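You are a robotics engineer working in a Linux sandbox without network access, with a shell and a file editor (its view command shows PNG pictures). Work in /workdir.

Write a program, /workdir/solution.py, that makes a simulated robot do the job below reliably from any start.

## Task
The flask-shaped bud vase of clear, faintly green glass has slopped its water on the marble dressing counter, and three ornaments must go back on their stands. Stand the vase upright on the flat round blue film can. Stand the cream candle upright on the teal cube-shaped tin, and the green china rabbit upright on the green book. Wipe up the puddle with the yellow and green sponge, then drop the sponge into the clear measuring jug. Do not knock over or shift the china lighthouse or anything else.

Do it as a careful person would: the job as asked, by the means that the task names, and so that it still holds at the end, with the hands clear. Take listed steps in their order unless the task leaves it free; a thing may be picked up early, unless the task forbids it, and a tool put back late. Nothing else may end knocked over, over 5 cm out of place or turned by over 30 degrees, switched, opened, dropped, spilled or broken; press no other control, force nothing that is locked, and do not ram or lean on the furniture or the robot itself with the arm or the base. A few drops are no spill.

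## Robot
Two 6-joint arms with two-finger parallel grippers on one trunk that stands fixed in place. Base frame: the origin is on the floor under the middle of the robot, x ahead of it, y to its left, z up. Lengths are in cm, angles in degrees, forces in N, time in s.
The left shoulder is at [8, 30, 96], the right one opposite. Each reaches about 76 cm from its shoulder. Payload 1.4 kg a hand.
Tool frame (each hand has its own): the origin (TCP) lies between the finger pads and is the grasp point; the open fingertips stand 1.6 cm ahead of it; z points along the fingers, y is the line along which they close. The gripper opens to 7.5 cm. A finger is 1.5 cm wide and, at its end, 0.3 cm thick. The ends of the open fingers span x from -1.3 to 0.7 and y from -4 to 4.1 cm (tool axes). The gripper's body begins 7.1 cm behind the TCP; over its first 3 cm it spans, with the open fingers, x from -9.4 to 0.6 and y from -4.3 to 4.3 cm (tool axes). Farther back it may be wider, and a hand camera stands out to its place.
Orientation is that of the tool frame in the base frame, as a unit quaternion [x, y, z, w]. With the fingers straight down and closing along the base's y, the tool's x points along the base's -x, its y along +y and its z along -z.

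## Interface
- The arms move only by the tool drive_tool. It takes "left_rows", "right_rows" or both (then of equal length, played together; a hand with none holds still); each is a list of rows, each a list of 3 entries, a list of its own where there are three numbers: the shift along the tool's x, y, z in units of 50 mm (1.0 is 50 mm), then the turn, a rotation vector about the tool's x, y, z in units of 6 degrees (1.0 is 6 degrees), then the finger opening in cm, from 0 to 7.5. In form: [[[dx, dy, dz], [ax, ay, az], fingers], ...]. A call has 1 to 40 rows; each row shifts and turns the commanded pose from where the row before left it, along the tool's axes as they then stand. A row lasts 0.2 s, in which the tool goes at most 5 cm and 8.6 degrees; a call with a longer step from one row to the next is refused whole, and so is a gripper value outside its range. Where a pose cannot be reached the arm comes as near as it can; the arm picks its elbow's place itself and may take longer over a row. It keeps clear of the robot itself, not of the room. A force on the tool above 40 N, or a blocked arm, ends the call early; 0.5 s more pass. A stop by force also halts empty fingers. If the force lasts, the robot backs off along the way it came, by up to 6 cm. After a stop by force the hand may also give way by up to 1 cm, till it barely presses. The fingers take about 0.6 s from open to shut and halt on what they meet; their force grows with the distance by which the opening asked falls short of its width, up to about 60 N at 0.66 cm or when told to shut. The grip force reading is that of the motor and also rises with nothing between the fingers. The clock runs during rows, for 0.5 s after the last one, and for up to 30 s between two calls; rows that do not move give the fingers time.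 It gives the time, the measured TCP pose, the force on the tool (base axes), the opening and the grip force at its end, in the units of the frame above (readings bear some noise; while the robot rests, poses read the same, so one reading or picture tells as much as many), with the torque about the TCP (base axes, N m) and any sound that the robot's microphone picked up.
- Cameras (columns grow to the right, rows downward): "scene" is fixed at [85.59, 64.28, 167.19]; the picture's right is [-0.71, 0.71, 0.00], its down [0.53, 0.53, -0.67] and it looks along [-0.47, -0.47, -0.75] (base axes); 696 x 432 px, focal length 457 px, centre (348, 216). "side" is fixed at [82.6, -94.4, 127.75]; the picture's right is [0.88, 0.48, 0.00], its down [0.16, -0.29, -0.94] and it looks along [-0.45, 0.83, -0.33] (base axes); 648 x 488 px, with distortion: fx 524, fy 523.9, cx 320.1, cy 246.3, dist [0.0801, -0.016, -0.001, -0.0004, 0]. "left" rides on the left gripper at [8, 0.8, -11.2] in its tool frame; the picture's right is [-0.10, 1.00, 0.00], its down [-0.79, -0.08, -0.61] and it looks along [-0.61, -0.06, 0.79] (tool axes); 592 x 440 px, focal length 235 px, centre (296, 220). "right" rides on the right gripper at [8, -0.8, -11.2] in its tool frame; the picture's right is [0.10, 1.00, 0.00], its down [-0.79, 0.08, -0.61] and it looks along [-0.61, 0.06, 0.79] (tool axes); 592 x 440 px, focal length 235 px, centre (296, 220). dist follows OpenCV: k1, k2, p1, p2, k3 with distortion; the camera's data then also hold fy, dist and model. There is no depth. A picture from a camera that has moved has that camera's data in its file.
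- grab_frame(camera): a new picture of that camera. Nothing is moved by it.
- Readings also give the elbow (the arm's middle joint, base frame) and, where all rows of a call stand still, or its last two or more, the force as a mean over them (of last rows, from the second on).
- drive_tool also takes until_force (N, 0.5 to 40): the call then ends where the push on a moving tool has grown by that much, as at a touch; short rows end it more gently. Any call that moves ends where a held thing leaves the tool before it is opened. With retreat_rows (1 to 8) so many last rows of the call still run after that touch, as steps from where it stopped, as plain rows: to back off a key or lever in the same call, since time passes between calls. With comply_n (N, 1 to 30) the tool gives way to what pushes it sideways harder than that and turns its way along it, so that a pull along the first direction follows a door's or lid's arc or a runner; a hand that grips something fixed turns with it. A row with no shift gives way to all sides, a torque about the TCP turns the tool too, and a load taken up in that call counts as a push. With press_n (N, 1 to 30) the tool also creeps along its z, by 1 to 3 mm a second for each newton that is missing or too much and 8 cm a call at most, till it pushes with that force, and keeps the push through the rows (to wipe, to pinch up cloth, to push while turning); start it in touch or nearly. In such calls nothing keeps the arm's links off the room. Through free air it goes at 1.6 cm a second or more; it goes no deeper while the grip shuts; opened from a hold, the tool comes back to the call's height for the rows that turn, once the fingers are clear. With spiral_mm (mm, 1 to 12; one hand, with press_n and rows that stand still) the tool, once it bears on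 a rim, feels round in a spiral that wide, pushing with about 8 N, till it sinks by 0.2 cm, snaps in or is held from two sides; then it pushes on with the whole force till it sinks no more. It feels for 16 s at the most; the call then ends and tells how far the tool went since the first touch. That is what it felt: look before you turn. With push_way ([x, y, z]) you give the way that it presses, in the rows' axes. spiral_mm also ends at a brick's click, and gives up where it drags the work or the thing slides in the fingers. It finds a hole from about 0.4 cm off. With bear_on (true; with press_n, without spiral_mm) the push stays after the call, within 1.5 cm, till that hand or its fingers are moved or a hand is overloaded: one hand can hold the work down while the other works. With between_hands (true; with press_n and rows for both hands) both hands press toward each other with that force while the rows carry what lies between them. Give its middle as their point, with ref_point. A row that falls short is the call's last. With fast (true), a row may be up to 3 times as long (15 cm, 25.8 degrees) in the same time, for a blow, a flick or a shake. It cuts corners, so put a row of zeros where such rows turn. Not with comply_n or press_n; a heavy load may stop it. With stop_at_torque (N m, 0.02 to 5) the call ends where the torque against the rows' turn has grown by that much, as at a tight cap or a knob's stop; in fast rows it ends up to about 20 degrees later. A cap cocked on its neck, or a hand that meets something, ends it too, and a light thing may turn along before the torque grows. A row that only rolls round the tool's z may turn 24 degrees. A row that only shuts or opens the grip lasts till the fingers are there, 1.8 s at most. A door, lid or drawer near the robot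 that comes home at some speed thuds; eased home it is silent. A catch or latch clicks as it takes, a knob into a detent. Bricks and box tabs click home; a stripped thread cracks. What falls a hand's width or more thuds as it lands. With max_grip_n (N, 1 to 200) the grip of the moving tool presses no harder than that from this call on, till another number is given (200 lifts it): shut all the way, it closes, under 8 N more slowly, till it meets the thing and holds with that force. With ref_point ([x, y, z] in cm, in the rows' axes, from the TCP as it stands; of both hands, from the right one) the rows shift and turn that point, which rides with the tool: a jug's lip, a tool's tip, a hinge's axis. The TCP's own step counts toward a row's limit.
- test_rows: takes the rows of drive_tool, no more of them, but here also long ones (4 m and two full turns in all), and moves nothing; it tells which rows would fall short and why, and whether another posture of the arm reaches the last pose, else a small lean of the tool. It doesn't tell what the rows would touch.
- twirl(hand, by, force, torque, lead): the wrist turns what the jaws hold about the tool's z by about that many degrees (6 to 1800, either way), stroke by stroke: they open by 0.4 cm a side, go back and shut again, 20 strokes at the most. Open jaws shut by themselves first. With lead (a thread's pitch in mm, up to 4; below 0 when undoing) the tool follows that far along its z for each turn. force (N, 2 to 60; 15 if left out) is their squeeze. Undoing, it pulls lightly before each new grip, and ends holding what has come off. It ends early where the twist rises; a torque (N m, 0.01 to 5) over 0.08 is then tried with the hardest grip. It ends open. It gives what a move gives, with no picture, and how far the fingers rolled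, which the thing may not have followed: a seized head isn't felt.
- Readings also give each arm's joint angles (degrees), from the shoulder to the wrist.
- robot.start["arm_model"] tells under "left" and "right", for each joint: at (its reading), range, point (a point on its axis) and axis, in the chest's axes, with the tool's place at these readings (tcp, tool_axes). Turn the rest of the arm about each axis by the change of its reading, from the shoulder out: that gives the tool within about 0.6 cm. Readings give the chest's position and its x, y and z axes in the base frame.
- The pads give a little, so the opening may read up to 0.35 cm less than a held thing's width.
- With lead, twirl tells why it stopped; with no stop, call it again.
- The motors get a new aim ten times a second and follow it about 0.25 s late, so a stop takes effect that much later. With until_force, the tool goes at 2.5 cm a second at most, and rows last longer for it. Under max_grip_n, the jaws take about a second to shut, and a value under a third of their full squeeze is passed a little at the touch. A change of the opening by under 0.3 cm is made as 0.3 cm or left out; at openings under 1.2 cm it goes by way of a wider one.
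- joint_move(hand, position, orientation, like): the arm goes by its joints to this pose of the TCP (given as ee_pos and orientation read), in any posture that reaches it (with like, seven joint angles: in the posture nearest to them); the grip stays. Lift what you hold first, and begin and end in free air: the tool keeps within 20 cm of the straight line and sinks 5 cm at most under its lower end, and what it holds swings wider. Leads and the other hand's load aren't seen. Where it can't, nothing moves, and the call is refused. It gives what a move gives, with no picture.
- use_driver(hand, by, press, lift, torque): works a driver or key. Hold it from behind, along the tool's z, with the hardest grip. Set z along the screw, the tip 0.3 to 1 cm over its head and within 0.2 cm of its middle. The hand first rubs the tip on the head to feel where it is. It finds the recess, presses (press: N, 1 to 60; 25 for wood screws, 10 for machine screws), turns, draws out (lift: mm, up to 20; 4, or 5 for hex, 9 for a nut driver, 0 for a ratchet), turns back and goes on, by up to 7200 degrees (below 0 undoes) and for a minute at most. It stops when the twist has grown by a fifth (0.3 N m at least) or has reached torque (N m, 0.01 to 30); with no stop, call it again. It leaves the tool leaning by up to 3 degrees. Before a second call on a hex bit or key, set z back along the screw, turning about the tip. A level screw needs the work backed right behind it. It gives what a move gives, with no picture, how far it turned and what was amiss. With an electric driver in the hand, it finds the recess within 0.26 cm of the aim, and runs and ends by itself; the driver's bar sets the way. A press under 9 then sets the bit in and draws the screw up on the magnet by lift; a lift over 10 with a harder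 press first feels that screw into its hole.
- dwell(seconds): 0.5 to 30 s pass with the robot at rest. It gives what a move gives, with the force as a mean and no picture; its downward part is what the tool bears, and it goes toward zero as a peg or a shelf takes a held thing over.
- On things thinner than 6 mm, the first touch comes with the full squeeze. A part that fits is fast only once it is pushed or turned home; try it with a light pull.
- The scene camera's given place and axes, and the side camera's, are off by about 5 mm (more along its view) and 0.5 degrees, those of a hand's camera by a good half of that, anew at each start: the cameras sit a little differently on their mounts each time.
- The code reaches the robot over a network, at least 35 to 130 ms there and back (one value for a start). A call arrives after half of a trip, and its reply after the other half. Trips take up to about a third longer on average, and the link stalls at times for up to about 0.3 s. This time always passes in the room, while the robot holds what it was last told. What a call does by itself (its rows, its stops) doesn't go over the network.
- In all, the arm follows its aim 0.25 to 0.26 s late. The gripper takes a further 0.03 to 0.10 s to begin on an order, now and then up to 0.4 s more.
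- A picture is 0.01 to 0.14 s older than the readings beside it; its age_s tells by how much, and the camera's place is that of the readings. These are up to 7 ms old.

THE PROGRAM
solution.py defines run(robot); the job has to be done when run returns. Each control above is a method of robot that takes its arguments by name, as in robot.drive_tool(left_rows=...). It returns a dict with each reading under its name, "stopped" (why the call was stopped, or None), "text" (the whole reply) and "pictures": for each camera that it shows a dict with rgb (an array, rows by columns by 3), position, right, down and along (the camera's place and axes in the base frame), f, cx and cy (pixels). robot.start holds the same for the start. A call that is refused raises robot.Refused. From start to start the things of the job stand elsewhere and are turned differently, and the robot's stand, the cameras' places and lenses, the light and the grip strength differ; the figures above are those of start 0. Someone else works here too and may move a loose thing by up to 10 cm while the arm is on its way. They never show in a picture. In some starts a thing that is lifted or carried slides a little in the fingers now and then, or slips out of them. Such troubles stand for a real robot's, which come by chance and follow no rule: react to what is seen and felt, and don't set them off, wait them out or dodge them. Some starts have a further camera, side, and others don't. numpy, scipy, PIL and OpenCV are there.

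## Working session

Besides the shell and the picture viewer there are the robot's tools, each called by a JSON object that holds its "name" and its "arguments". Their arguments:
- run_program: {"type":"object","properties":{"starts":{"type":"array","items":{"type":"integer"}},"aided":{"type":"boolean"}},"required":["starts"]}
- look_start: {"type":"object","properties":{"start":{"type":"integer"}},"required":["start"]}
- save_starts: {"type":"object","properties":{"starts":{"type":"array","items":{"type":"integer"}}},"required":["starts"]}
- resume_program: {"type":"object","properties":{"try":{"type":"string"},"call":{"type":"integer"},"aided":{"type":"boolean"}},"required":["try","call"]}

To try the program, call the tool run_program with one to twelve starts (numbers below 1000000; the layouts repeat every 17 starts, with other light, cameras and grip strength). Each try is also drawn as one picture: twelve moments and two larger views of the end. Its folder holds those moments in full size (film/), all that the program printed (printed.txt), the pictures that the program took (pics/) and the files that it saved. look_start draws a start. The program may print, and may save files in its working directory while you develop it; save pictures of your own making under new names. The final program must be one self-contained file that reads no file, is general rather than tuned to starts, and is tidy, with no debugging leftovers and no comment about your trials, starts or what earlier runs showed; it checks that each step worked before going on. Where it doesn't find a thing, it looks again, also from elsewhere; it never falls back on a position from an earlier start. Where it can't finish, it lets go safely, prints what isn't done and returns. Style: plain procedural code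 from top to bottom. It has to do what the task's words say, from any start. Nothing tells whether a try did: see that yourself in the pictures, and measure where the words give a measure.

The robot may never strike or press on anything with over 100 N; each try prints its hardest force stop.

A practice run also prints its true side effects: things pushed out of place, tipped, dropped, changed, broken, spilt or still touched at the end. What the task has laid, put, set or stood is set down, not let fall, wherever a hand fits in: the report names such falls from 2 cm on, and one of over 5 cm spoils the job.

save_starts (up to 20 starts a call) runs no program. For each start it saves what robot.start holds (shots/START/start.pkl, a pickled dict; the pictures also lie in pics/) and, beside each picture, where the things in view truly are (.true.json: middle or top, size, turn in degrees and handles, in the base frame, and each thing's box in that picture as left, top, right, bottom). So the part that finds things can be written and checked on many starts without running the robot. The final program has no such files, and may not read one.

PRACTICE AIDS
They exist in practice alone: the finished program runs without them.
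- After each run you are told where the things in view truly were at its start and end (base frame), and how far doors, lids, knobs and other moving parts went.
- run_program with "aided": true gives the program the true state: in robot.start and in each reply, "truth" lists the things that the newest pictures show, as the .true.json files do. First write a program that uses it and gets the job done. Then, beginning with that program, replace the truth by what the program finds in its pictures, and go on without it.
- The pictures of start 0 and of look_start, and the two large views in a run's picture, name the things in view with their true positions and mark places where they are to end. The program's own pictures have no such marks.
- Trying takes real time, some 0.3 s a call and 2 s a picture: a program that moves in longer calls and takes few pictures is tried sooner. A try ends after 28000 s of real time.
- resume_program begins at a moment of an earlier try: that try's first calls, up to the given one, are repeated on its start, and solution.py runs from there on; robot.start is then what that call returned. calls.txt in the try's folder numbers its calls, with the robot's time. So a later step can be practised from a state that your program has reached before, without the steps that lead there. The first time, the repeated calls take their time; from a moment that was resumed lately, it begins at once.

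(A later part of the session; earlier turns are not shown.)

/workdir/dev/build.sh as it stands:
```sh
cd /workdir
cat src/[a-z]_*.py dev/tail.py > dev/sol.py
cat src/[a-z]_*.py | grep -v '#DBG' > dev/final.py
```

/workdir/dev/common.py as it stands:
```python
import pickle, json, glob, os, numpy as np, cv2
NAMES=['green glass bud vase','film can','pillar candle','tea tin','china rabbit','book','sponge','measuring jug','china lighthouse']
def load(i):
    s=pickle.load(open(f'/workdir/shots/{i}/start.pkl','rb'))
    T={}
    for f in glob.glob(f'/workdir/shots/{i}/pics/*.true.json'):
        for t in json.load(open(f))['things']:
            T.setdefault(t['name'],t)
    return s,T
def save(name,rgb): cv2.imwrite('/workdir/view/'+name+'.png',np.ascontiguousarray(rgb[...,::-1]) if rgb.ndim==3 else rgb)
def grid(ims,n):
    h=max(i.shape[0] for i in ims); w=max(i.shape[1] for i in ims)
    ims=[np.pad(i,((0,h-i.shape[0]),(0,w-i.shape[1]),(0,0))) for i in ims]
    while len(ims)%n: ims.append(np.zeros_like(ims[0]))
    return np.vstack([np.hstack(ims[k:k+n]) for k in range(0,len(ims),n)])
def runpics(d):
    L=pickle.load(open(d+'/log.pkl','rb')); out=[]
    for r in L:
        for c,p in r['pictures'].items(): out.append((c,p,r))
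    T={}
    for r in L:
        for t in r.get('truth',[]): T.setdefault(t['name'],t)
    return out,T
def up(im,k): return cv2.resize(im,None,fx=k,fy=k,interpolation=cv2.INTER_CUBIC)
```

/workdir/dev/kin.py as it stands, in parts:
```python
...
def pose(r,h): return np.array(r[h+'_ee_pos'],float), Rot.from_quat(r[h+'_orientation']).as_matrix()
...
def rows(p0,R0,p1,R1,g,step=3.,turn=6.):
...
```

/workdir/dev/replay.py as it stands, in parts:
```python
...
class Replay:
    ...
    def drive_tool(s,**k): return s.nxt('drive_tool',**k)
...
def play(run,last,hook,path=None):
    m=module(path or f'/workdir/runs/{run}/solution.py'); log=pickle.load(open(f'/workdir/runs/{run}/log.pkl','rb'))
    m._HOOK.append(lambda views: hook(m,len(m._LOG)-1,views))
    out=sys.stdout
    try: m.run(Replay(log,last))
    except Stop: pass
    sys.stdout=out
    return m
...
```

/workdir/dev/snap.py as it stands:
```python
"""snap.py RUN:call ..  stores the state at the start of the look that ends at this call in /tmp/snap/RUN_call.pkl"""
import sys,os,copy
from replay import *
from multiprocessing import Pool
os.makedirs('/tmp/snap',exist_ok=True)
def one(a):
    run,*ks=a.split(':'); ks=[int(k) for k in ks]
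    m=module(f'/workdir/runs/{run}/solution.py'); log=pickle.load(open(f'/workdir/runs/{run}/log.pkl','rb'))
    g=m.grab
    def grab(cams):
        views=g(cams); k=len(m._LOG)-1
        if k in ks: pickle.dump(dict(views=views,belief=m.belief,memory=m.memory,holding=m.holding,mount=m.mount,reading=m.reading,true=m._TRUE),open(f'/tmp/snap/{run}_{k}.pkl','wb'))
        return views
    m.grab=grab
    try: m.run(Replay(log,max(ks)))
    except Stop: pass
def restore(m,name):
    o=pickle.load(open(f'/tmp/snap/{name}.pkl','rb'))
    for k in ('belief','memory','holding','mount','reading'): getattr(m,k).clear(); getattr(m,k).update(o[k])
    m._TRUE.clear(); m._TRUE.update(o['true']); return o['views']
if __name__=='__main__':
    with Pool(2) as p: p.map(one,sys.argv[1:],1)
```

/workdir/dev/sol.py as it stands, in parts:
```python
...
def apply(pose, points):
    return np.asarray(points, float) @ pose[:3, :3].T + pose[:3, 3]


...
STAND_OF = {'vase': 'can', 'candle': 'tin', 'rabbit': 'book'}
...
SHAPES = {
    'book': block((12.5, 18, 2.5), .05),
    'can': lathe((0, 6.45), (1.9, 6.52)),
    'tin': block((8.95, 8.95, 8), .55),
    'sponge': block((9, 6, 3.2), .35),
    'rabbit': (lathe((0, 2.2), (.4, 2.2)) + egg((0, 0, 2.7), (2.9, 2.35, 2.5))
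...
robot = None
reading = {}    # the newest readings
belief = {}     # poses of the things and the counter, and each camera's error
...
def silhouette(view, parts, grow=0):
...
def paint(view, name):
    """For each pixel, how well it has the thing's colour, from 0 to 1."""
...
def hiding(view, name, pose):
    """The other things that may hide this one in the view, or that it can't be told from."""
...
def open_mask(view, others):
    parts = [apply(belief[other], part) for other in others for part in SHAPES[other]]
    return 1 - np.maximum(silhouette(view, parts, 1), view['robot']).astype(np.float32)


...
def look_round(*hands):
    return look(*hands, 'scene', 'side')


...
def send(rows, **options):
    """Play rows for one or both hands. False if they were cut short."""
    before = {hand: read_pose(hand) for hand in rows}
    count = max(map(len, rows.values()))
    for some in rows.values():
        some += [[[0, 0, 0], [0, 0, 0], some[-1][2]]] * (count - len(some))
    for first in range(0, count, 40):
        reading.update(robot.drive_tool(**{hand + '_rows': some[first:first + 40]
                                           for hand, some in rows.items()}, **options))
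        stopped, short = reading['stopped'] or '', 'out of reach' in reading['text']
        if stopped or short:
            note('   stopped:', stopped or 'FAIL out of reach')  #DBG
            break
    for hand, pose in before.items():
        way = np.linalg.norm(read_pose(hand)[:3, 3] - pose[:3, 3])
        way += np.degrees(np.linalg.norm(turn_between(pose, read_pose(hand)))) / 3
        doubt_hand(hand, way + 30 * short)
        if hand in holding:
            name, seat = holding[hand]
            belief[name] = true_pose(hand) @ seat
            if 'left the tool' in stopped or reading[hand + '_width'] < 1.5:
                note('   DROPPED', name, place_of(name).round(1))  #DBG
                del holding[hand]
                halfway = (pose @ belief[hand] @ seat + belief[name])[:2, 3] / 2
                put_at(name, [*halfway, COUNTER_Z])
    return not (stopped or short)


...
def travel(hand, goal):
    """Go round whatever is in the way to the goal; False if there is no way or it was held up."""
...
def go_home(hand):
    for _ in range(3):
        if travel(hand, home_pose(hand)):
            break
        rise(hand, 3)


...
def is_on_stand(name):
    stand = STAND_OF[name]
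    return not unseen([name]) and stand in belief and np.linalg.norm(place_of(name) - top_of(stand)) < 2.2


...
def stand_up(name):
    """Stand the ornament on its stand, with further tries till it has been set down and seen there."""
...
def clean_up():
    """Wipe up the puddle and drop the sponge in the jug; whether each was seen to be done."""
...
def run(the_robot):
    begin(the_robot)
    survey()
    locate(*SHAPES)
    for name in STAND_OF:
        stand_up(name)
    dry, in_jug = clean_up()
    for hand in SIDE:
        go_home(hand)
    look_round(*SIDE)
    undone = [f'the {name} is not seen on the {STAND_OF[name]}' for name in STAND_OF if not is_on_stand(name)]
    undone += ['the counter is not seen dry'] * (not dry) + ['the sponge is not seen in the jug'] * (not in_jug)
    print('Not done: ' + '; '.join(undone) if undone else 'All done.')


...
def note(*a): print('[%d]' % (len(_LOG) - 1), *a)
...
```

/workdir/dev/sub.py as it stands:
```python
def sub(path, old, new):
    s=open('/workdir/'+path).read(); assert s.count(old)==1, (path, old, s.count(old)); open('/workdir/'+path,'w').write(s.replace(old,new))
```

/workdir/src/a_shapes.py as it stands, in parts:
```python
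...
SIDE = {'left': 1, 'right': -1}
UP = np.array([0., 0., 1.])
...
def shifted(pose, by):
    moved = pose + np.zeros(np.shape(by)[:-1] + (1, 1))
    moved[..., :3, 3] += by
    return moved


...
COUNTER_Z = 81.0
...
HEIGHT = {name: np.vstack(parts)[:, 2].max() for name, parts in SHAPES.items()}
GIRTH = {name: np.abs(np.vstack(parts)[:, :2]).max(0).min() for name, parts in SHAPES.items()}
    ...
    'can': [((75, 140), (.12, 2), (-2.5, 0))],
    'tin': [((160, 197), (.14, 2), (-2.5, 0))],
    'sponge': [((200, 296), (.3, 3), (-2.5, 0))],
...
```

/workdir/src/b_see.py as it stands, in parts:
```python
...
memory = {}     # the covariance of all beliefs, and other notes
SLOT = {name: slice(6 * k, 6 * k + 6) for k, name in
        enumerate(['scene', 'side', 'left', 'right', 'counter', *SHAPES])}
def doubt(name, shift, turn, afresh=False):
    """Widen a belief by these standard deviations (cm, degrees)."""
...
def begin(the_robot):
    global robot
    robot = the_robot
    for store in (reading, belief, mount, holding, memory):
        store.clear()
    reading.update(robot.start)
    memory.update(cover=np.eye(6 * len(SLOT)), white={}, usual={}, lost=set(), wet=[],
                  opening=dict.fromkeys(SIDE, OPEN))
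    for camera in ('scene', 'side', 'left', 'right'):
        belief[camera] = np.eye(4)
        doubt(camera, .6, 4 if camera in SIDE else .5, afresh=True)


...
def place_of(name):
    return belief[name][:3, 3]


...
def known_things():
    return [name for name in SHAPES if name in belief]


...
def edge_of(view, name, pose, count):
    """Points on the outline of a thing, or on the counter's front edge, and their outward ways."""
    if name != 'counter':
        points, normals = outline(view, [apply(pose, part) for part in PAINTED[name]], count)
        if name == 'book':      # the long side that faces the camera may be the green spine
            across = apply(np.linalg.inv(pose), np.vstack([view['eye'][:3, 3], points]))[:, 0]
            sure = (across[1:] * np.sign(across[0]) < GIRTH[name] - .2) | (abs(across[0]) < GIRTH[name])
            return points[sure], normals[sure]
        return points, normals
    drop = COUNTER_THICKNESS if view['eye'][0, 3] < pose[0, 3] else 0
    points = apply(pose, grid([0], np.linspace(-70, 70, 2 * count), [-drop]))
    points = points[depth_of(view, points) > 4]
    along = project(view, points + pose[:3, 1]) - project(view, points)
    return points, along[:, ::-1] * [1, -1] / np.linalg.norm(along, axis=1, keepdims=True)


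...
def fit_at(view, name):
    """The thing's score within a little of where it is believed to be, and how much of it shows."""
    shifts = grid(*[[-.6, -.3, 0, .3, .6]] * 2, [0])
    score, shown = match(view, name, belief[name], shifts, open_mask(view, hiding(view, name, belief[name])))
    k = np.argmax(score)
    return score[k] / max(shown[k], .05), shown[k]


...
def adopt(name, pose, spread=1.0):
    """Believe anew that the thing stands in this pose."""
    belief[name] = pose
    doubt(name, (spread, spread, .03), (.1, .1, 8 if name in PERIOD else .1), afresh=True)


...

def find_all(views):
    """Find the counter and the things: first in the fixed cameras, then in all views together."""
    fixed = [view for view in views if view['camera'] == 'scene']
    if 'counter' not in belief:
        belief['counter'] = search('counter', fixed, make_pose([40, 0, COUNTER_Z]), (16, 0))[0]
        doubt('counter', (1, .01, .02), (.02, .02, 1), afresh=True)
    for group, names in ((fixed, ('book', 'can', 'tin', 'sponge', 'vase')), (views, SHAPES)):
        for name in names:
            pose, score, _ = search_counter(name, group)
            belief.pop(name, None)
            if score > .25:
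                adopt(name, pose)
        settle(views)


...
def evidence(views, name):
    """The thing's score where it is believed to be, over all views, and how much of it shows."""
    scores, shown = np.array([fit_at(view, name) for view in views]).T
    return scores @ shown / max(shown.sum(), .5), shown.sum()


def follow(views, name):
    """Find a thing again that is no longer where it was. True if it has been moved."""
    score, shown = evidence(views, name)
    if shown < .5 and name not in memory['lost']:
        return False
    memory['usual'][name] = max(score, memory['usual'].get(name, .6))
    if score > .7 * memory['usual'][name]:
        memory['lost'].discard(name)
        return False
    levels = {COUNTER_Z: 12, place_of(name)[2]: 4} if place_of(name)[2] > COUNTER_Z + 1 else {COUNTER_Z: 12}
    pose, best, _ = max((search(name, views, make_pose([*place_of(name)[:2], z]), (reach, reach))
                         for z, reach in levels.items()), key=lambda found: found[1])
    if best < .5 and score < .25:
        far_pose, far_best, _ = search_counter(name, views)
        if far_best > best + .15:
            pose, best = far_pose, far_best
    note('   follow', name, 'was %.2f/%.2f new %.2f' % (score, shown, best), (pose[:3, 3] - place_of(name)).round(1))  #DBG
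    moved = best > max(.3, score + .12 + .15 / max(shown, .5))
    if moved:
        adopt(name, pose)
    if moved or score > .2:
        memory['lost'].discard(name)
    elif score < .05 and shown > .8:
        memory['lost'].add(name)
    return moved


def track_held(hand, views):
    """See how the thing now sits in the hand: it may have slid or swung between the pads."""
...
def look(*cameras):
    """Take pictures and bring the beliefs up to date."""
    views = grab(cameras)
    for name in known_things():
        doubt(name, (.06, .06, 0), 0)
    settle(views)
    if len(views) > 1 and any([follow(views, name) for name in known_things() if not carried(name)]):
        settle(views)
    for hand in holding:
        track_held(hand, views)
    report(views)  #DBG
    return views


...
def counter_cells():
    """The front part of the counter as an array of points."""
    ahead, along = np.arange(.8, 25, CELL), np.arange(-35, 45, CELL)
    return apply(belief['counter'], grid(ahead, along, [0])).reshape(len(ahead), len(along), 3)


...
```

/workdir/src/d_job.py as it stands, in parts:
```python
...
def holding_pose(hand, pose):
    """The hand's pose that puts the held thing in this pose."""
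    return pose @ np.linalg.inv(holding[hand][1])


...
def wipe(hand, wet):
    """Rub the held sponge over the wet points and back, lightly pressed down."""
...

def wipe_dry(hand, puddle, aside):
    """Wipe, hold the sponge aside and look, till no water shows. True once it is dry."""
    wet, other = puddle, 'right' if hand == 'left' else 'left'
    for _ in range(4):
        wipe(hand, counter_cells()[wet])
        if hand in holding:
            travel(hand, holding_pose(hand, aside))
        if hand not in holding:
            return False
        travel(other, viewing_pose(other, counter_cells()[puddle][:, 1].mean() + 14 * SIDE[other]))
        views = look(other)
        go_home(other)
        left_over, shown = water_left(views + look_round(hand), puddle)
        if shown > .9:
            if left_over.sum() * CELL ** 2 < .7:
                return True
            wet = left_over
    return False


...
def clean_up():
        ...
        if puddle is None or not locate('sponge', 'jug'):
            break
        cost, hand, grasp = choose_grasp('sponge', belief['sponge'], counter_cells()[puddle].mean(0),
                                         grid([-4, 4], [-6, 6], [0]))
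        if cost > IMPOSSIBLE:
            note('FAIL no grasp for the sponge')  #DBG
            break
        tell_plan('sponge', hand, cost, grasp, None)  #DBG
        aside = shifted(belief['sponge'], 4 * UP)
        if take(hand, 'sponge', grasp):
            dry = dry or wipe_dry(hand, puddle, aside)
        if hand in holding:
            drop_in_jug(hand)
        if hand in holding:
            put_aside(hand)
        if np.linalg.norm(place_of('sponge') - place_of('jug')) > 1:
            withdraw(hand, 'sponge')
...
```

View /workdir/view/a.png

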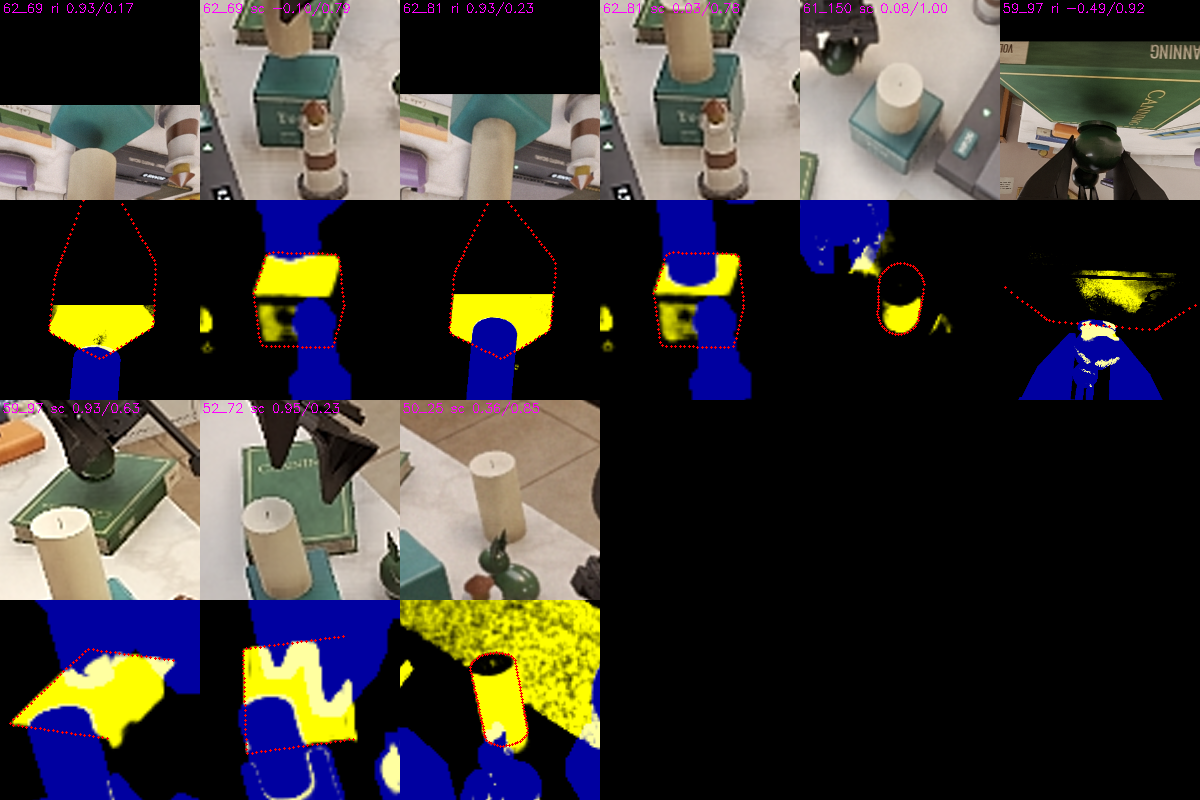

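```bash
cd /workdir/dev && cat > /tmp/t1.py <<'E'
import sys; sys.path.insert(0,'/workdir/dev')
from snap import *
import sol as m
for s,name in (('011_start62_69','tin'),('011_start61_150','candle'),('011_start50_25','candle'),('011_start52_72','candle'),('011_start59_97','candle')):
    views=restore(m,s); v=[v for v in views if v['camera']=='scene'][0]
    sil=cv2.erode(m.silhouette(v,[m.apply(m.belief[name],p) for p in m.SHAPES[name]]),np.ones((3,3)))*m.open_mask(v,m.hiding(v,name,m.belief[name]))>0
    bad=sil&(m.paint(v,name)<.4)
    for lab,mk in (('good',sil&~bad),('bad',bad)):
        r,b,l=v['colour'][mk].T
        print(s,name,lab,mk.sum(),'hue',np.percentile(np.degrees(np.arctan2(b,r))%360,[10,50,90]).round(),'sat',np.percentile(np.hypot(r,b),[10,50,90]).round(2),'l',np.percentile(l,[10,50,90]).round(2))
E
python3 /tmp/t1.py
```

```text
011_start62_69 tin good 388 hue [178. 183. 195.] sat [0.28 0.43 0.49] l [-1.03 -0.9  -0.63]
011_start62_69 tin bad 176 hue [199. 204. 216.] sat [0.08 0.22 0.28] l [-1.1  -0.9  -0.35]
011_start61_150 candle good 191 hue [273. 292. 300.] sat [0.07 0.12 0.2 ] l [-0.47 -0.31 -0.16]
011_start61_150 candle bad 345 hue [256. 267. 276.] sat [0.02 0.02 0.03] l [-0.04  0.05  0.08]
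011_start50_25 candle good 637 hue [288. 291. 296.] sat [0.15 0.19 0.22] l [-0.39 -0.31 -0.23]
011_start50_25 candle bad 175 hue [263. 272. 283.] sat [0.02 0.03 0.04] l [0.02 0.06 0.08]
011_start52_72 candle good 570 hue [278. 291. 296.] sat [0.06 0.21 0.24] l [-0.54 -0.38 -0.2 ]
011_start52_72 candle bad 116 hue [251. 270. 277.] sat [0.03 0.04 0.05] l [-0.21 -0.09 -0.03]
011_start59_97 candle good 798 hue [287. 295. 303.] sat [0.17 0.23 0.26] l [-0.58 -0.43 -0.28]
011_start59_97 candle bad 201 hue [235. 275. 291.] sat [0.02 0.03 0.04] l [-0.06 -0.02  0.01]
```

```bash
cd /workdir/dev && cat > t_candle.py <<'E'
from replay import *
from multiprocessing import Pool
import glob,io
def one(run):
    out=[]
    def hook(m,k,views):
        if 'candle' not in m.belief: return
        e0=m.edge_of
        def variant(mode):
            def e(view,name,pose,count):
                p,n=e0(view,name,pose,count)
                if name=='candle' and mode and len(p):
                    top=m.apply(pose,m.UP*10); rim=(p-top)@pose[:3,2]>-.01
                    if view['eye'][2,3]>top[2]:
                        if mode==1: return p[~rim],n[~rim]
                        p[rim]=2*top-p[rim]
                return p,n
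            return e
        for v in views:
            r=[]
            for mode in range(3):
                m.edge_of=variant(mode); r.append(m.fit_at(v,'candle'))
            m.edge_of=e0
            if r[0][1]>.5: out.append((run,k,v['camera'],[x[0] for x in r]))
    so=sys.stdout
    try: play(run,130,hook)
    finally: sys.stdout=so
    return out
if __name__=='__main__':
    runs=['011_start50','011_start61','011_start52','011_start62','010_start39','010_start45']
    with Pool(2) as p: out=sum(p.map(one,runs,1),[])
    for run in runs:
        for c in ('scene','side','hand'):
            a=np.array([x[3] for x in out if x[0]==run and (x[2]==c or c=='hand' and x[2] in('left','right'))])
            if len(a): print('R',run,c,len(a),'p10',np.percentile(a,10,axis=0).round(2),'med',np.median(a,0).round(2))
E
python3 t_candle.py | grep '^R'
```

```text
R 011_start50 scene 18 p10 [0.35 0.67 0.68] med [0.52 0.69 0.7 ]
R 011_start50 hand 23 p10 [0.54 0.62 0.59] med [0.75 0.84 0.82]
R 011_start61 scene 15 p10 [0.15 0.3  0.27] med [0.43 0.6  0.37]
R 011_start61 hand 19 p10 [0.57 0.64 0.57] med [0.77 0.81 0.79]
R 011_start52 scene 17 p10 [0.4  0.66 0.51] med [0.64 0.84 0.76]
R 011_start52 hand 19 p10 [0.32 0.36 0.36] med [0.7  0.81 0.72]
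R 011_start62 scene 16 p10 [0.6  0.76 0.6 ] med [0.65 0.79 0.74]
R 011_start62 hand 25 p10 [0.61 0.64 0.64] med [0.75 0.82 0.83]
R 010_start39 scene 11 p10 [0.27 0.49 0.43] med [0.59 0.78 0.66]
R 010_start39 side 17 p10 [0.08 0.19 0.25] med [0.18 0.41 0.47]
R 010_start39 hand 16 p10 [0.3  0.34 0.34] med [0.67 0.8  0.77]
R 010_start45 scene 12 p10 [0.62 0.7  0.58] med [0.65 0.72 0.61]
R 010_start45 side 15 p10 [0.46 0.55 0.55] med [0.55 0.66 0.6 ]
R 010_start45 hand 19 p10 [0.46 0.56 0.56] med [0.67 0.75 0.73]
```

```bash
cd /workdir/dev && python3 - <<'E'
from sub import sub
b='src/b_see.py'
sub(b,"""        if name == 'book':      # the long side that faces the camera may be the green spine
            across = apply(np.linalg.inv(pose), np.vstack([view['eye'][:3, 3], points]))[:, 0]
            sure = (across[1:] * np.sign(across[0]) < GIRTH[name] - .2) | (abs(across[0]) < GIRTH[name])
            return points[sure], normals[sure]
        return points, normals
""","""        eye, local = (apply(np.linalg.inv(pose), p) for p in (view['eye'][:3, 3], points))
        sure = np.ones(len(points), bool)
        if name == 'book' and abs(eye[0]) > GIRTH[name]:    # the side that shows may be the green spine
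            sure = local[:, 0] * np.sign(eye[0]) < GIRTH[name] - .2
        if name == 'candle' and eye[2] > HEIGHT[name]:      # the top looks as white as the marble
            sure = local[:, 2] < HEIGHT[name] - .01
        return points[sure], normals[sure]
""")
sub('src/a_shapes.py',"'tin': [((160, 197), (.14, 2), (-2.5, 0))],","'tin': [((160, 197), (.14, 2), (-2.5, 0)), ((160, 210), (.14, 2), (-2.5, -.75))],")
sub(b,"memory.update(cover=np.eye(6 * len(SLOT)), white={}, usual={}, lost=set(), wet=[],","memory.update(cover=np.eye(6 * len(SLOT)), white={}, usual={}, sights={}, lost=set(), wet=[],")
sub(b,"""    belief[name] = pose
    doubt(name, (spread,""","""    belief[name] = pose
    memory['sights'][name] = {}
    doubt(name, (spread,""")
sub(b,'''def follow(views, name):
''','''def area_of(view, name):
    return silhouette(view, [apply(belief[name], part) for part in SHAPES[name]], 2) > 0


def remember(views):
    """Keep for each thing the newest picture of each fixed camera in which the arms leave it free."""
    for view in views:
        for name in known_things():
            if view['camera'] not in SIDE and name not in memory['lost']:
                area = area_of(view, name)
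                if area.any() and view['robot'][area].mean() < .05:
                    memory['sights'][name][view['camera']] = view['colour']


def unchanged(views, name):
    """Whether the fixed cameras show the thing's place just as they did while it stood there."""
    likeness = []
    for view in views:
        if view['camera'] in memory['sights'][name]:
            area = area_of(view, name)
            shown = area & (open_mask(view, hiding(view, name, belief[name])) > 0)
            if shown.sum() > .3 * area.sum():
                then, now = memory['sights'][name][view['camera']][shown], view['colour'][shown]
                then, now = (((colour - colour.mean(0)) * [3, 3, 1]).ravel() for colour in (then, now))
                likeness.append(np.corrcoef(then, now)[0, 1])
    return min(likeness, default=0) > .88


def follow(views, name):
''')
sub(b,"""    levels = {COUNTER_Z: 12, place_of(name)[2]: 4}""","""    if score > 0 and name not in memory['lost'] and unchanged(views, name):
        note('   unchanged', name, '%.2f/%.2f' % (score, shown))  #DBG
        return False
    levels = {COUNTER_Z: 12, place_of(name)[2]: 4}""")
sub(b,"""    for hand in holding:
        track_held(hand, views)
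    report""","""    for hand in holding:
        track_held(hand, views)
    remember(views)
    report""")
sub('src/d_job.py',"""    find_all(views)
    memory""","""    find_all(views)
    remember(views)
    memory""")
E
```

```text
(no output)
```

```bash
cd /workdir/dev && python3 - <<'E'
from sub import sub
b='src/b_see.py'
sub(b,"""    for view in views:
        for name in known_things():
            if view['camera'] not in SIDE and name not in memory['lost']:
                area = area_of(view, name)
                if area.any() and view['robot'][area].mean() < .05:
                    memory['sights'][name][view['camera']] = view['colour']
""","""    for name in known_things():
        for view in views:
            area = area_of(view, name)
            free = view['camera'] not in SIDE and view['robot'][area].sum() < .05 * area.sum()
            if free and evidence(views, name)[0] > .4:
                memory['sights'][name][view['camera']] = view['colour']
""")
d='src/d_job.py'
sub(d,'''def wipe_dry(hand, puddle, aside):
    """Wipe, hold the sponge aside and look, till no water shows. True once it is dry."""
    wet, other = puddle, 'right' if hand == 'left' else 'left'
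    for _ in range(4):
        wipe(hand, counter_cells()[wet])
        if hand in holding:
            travel(hand, holding_pose(hand, aside))
''','''def wipe_dry(hand, puddle, aside):
    """Wipe, hold the sponge aside and look, till no water shows. True once it is dry."""
    wet, other = puddle, 'right' if hand == 'left' else 'left'
    for height in (4, 10, 4, 10):   # the sponge's shadow may pass for water, so it shall not stay put
        wipe(hand, counter_cells()[wet])
        if hand in holding:
            travel(hand, holding_pose(hand, shifted(aside, height * UP)))
''')
sub(d,"aside = shifted(belief['sponge'], 4 * UP)","aside = belief['sponge'].copy()")
E
grep -n "water left" ../runs/01*/notes.txt | cut -c9-100
```

```text
010_start37/notes.txt:115:[204]    water left 0.0 seen 1.00
010_start38/notes.txt:101:[174]    water left 0.0 seen 1.00
010_start39/notes.txt:114:[187]    water left 0.0 seen 1.00
010_start40/notes.txt:104:[176]    water left 0.0 seen 1.00
010_start41/notes.txt:95:[171]    water left 0.0 seen 1.00
010_start43/notes.txt:105:[180]    water left 0.0 seen 1.00
010_start45/notes.txt:109:[199]    water left 0.0 seen 1.00
010_start46/notes.txt:107:[176]    water left 0.0 seen 1.00
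010_start47/notes.txt:98:[181]    water left 0.0 seen 1.00
010_start48/notes.txt:116:[199]    water left 0.0 seen 1.00
010_start49/notes.txt:105:[176]    water left 0.0 seen 1.00
011_start50/notes.txt:112:[157]    water left 0.0 seen 1.00
011_start51/notes.txt:113:[153]    water left 0.0 seen 1.00
011_start52/notes.txt:116:[154]    water left 0.0 seen 1.00
011_start53/notes.txt:116:[168]    water left 0.0 seen 1.00
011_start54/notes.txt:118:[161]    water left 0.0 seen 1.00
011_start56/notes.txt:110:[152]    water left 1.5625 seen 1.00
011_start56/notes.txt:127:[170]    water left 1.8125 seen 1.00
011_start56/notes.txt:144:[188]    water left 1.625 seen 1.00
011_start56/notes.txt:161:[205]    water left 1.0 seen 1.00
011_start57/notes.txt:114:[144]    water left 0.0 seen 1.00
011_start58/notes.txt:123:[150]    water left 0.0 seen 1.00
011_start59/notes.txt:166:[211]    water left 0.0 seen 1.00
011_start61/notes.txt:180:[214]    water left 0.0 seen 1.00
011_start62/notes.txt:126:[162]    water left 0.0 seen 1.00
```

```bash
cd /workdir && grep -B3 -A1 DROPPED runs/0{07,08,09,10,11}*/notes.txt | grep -v "stopped\|follow\| look \| way " | cut -c6-170
```

```text
007_start0/notes.txt-[56]    travel right [ 52.7 -29.1  99.5] worst 0.0
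007_start0/notes.txt:[57]    DROPPED candle [ 45.8 -20.1  91.5]
007_start0/notes.txt-[57]    over [ 44.16 -20.5   98.39] w 2.77 g 0.0 F [-4.8, -1.0, -3.1] 

007_start2/notes.txt-[61]    travel right [ 59.7 -28.   98.3] worst 0.0
007_start2/notes.txt:[62]    DROPPED candle [ 53.7 -21.7  93.6]
007_start2/notes.txt-[62]    over [ 52.7  -21.66  99.27] w 1.09 g 0.0 F [-2.8, -2.4, -1.2] 

009_start0/notes.txt:[118]    DROPPED rabbit [ 42.  -32.3  85.5]
009_start0/notes.txt-[118]    over [ 41.48 -32.55  87.97] w 3.78 g 0.0 F [0.4, -0.1, -0.5] 

010_start37/notes.txt:[110]    DROPPED rabbit [ 48.2 -41.7  86.7]
010_start37/notes.txt-[110]    over [ 48.08 -41.91  89.2 ] w 0.44 g 0.1 F [-2.5, 1.6, -1.2] 

010_start48/notes.txt-[100]    before grip [ 50.18 -23.24  83.88] w 7.49 g 0.0 F [-4.5, 0.2, 0.4] 
010_start48/notes.txt-[101]    gripped [ 50.26 -23.32  83.87] w 4.76 g 21.0 F [-3.8, 0.6, 0.3] 
010_start48/notes.txt:[103]    DROPPED rabbit [ 50.6 -23.1  84.8]
010_start48/notes.txt-[103]    lifted [ 50.38 -23.27  87.69] w 3.63 g 2.0 F [-1.4, -1.2, 0.0] 

011_start61/notes.txt-[125]    before grip [ 55.78 -19.95  83.99] w 7.5 g 0.0 F [-6.4, -2.9, 0.0] 
011_start61/notes.txt-[126]    gripped [ 55.84 -19.98  84.02] w 4.8 g 25.3 F [-3.9, -2.3, 0.6] 
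011_start61/notes.txt:[127]    DROPPED rabbit [ 55.7 -20.5  82.8]
011_start61/notes.txt-[127]    lifted [ 55.41 -20.16  85.92] w 4.19 g 24.8 F [0.1, -0.2, 0.3] 
```

```bash
cd /workdir/dev && python3 - <<'E'
from sub import sub
c='src/c_move.py'
sub(c,"""        reading.update(robot.drive_tool(**{hand + '_rows': some[first:first + 40]
                                           for hand, some in rows.items()}, **options))
        stopped, short""","""        try:
            reading.update(robot.drive_tool(**{hand + '_rows': some[first:first + 40]
                                               for hand, some in rows.items()}, **options))
        except robot.Refused as refusal:
            reading.update(stopped=str(refusal), text='')
        stopped, short""")
d='src/d_job.py'
sub(d,"""    for name in STAND_OF:
        stand_up(name)
    dry, in_jug = clean_up()
    for hand in SIDE:
        go_home(hand)
    look_round(*SIDE)
""","""    for name in 2 * list(STAND_OF):
        if not is_on_stand(name):
            stand_up(name)
    dry, in_jug = clean_up()
    for hand in SIDE:
        go_home(hand)
    look_round(*SIDE)
""")
E
sh build.sh && cp sol.py ../solution.py && grep -n "^NO_SIDE" ../solution.py && python3 -c "import sol" && cat /workdir/runs/011_start61/calls.txt | head -12 | cut -c1-150
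```

```text
1491:NO_SIDE = False
1 1.4 s drive_tool
2 3.0 s drive_tool
3 3.0 s grab_frame
4 3.3 s grab_frame
5 5.0 s drive_tool
6 5.1 s grab_frame
7 19.0 s drive_tool
8 19.1 s grab_frame
9 19.2 s grab_frame
10 21.0 s drive_tool
11 21.1 s grab_frame
12 22.8 s drive_tool
```

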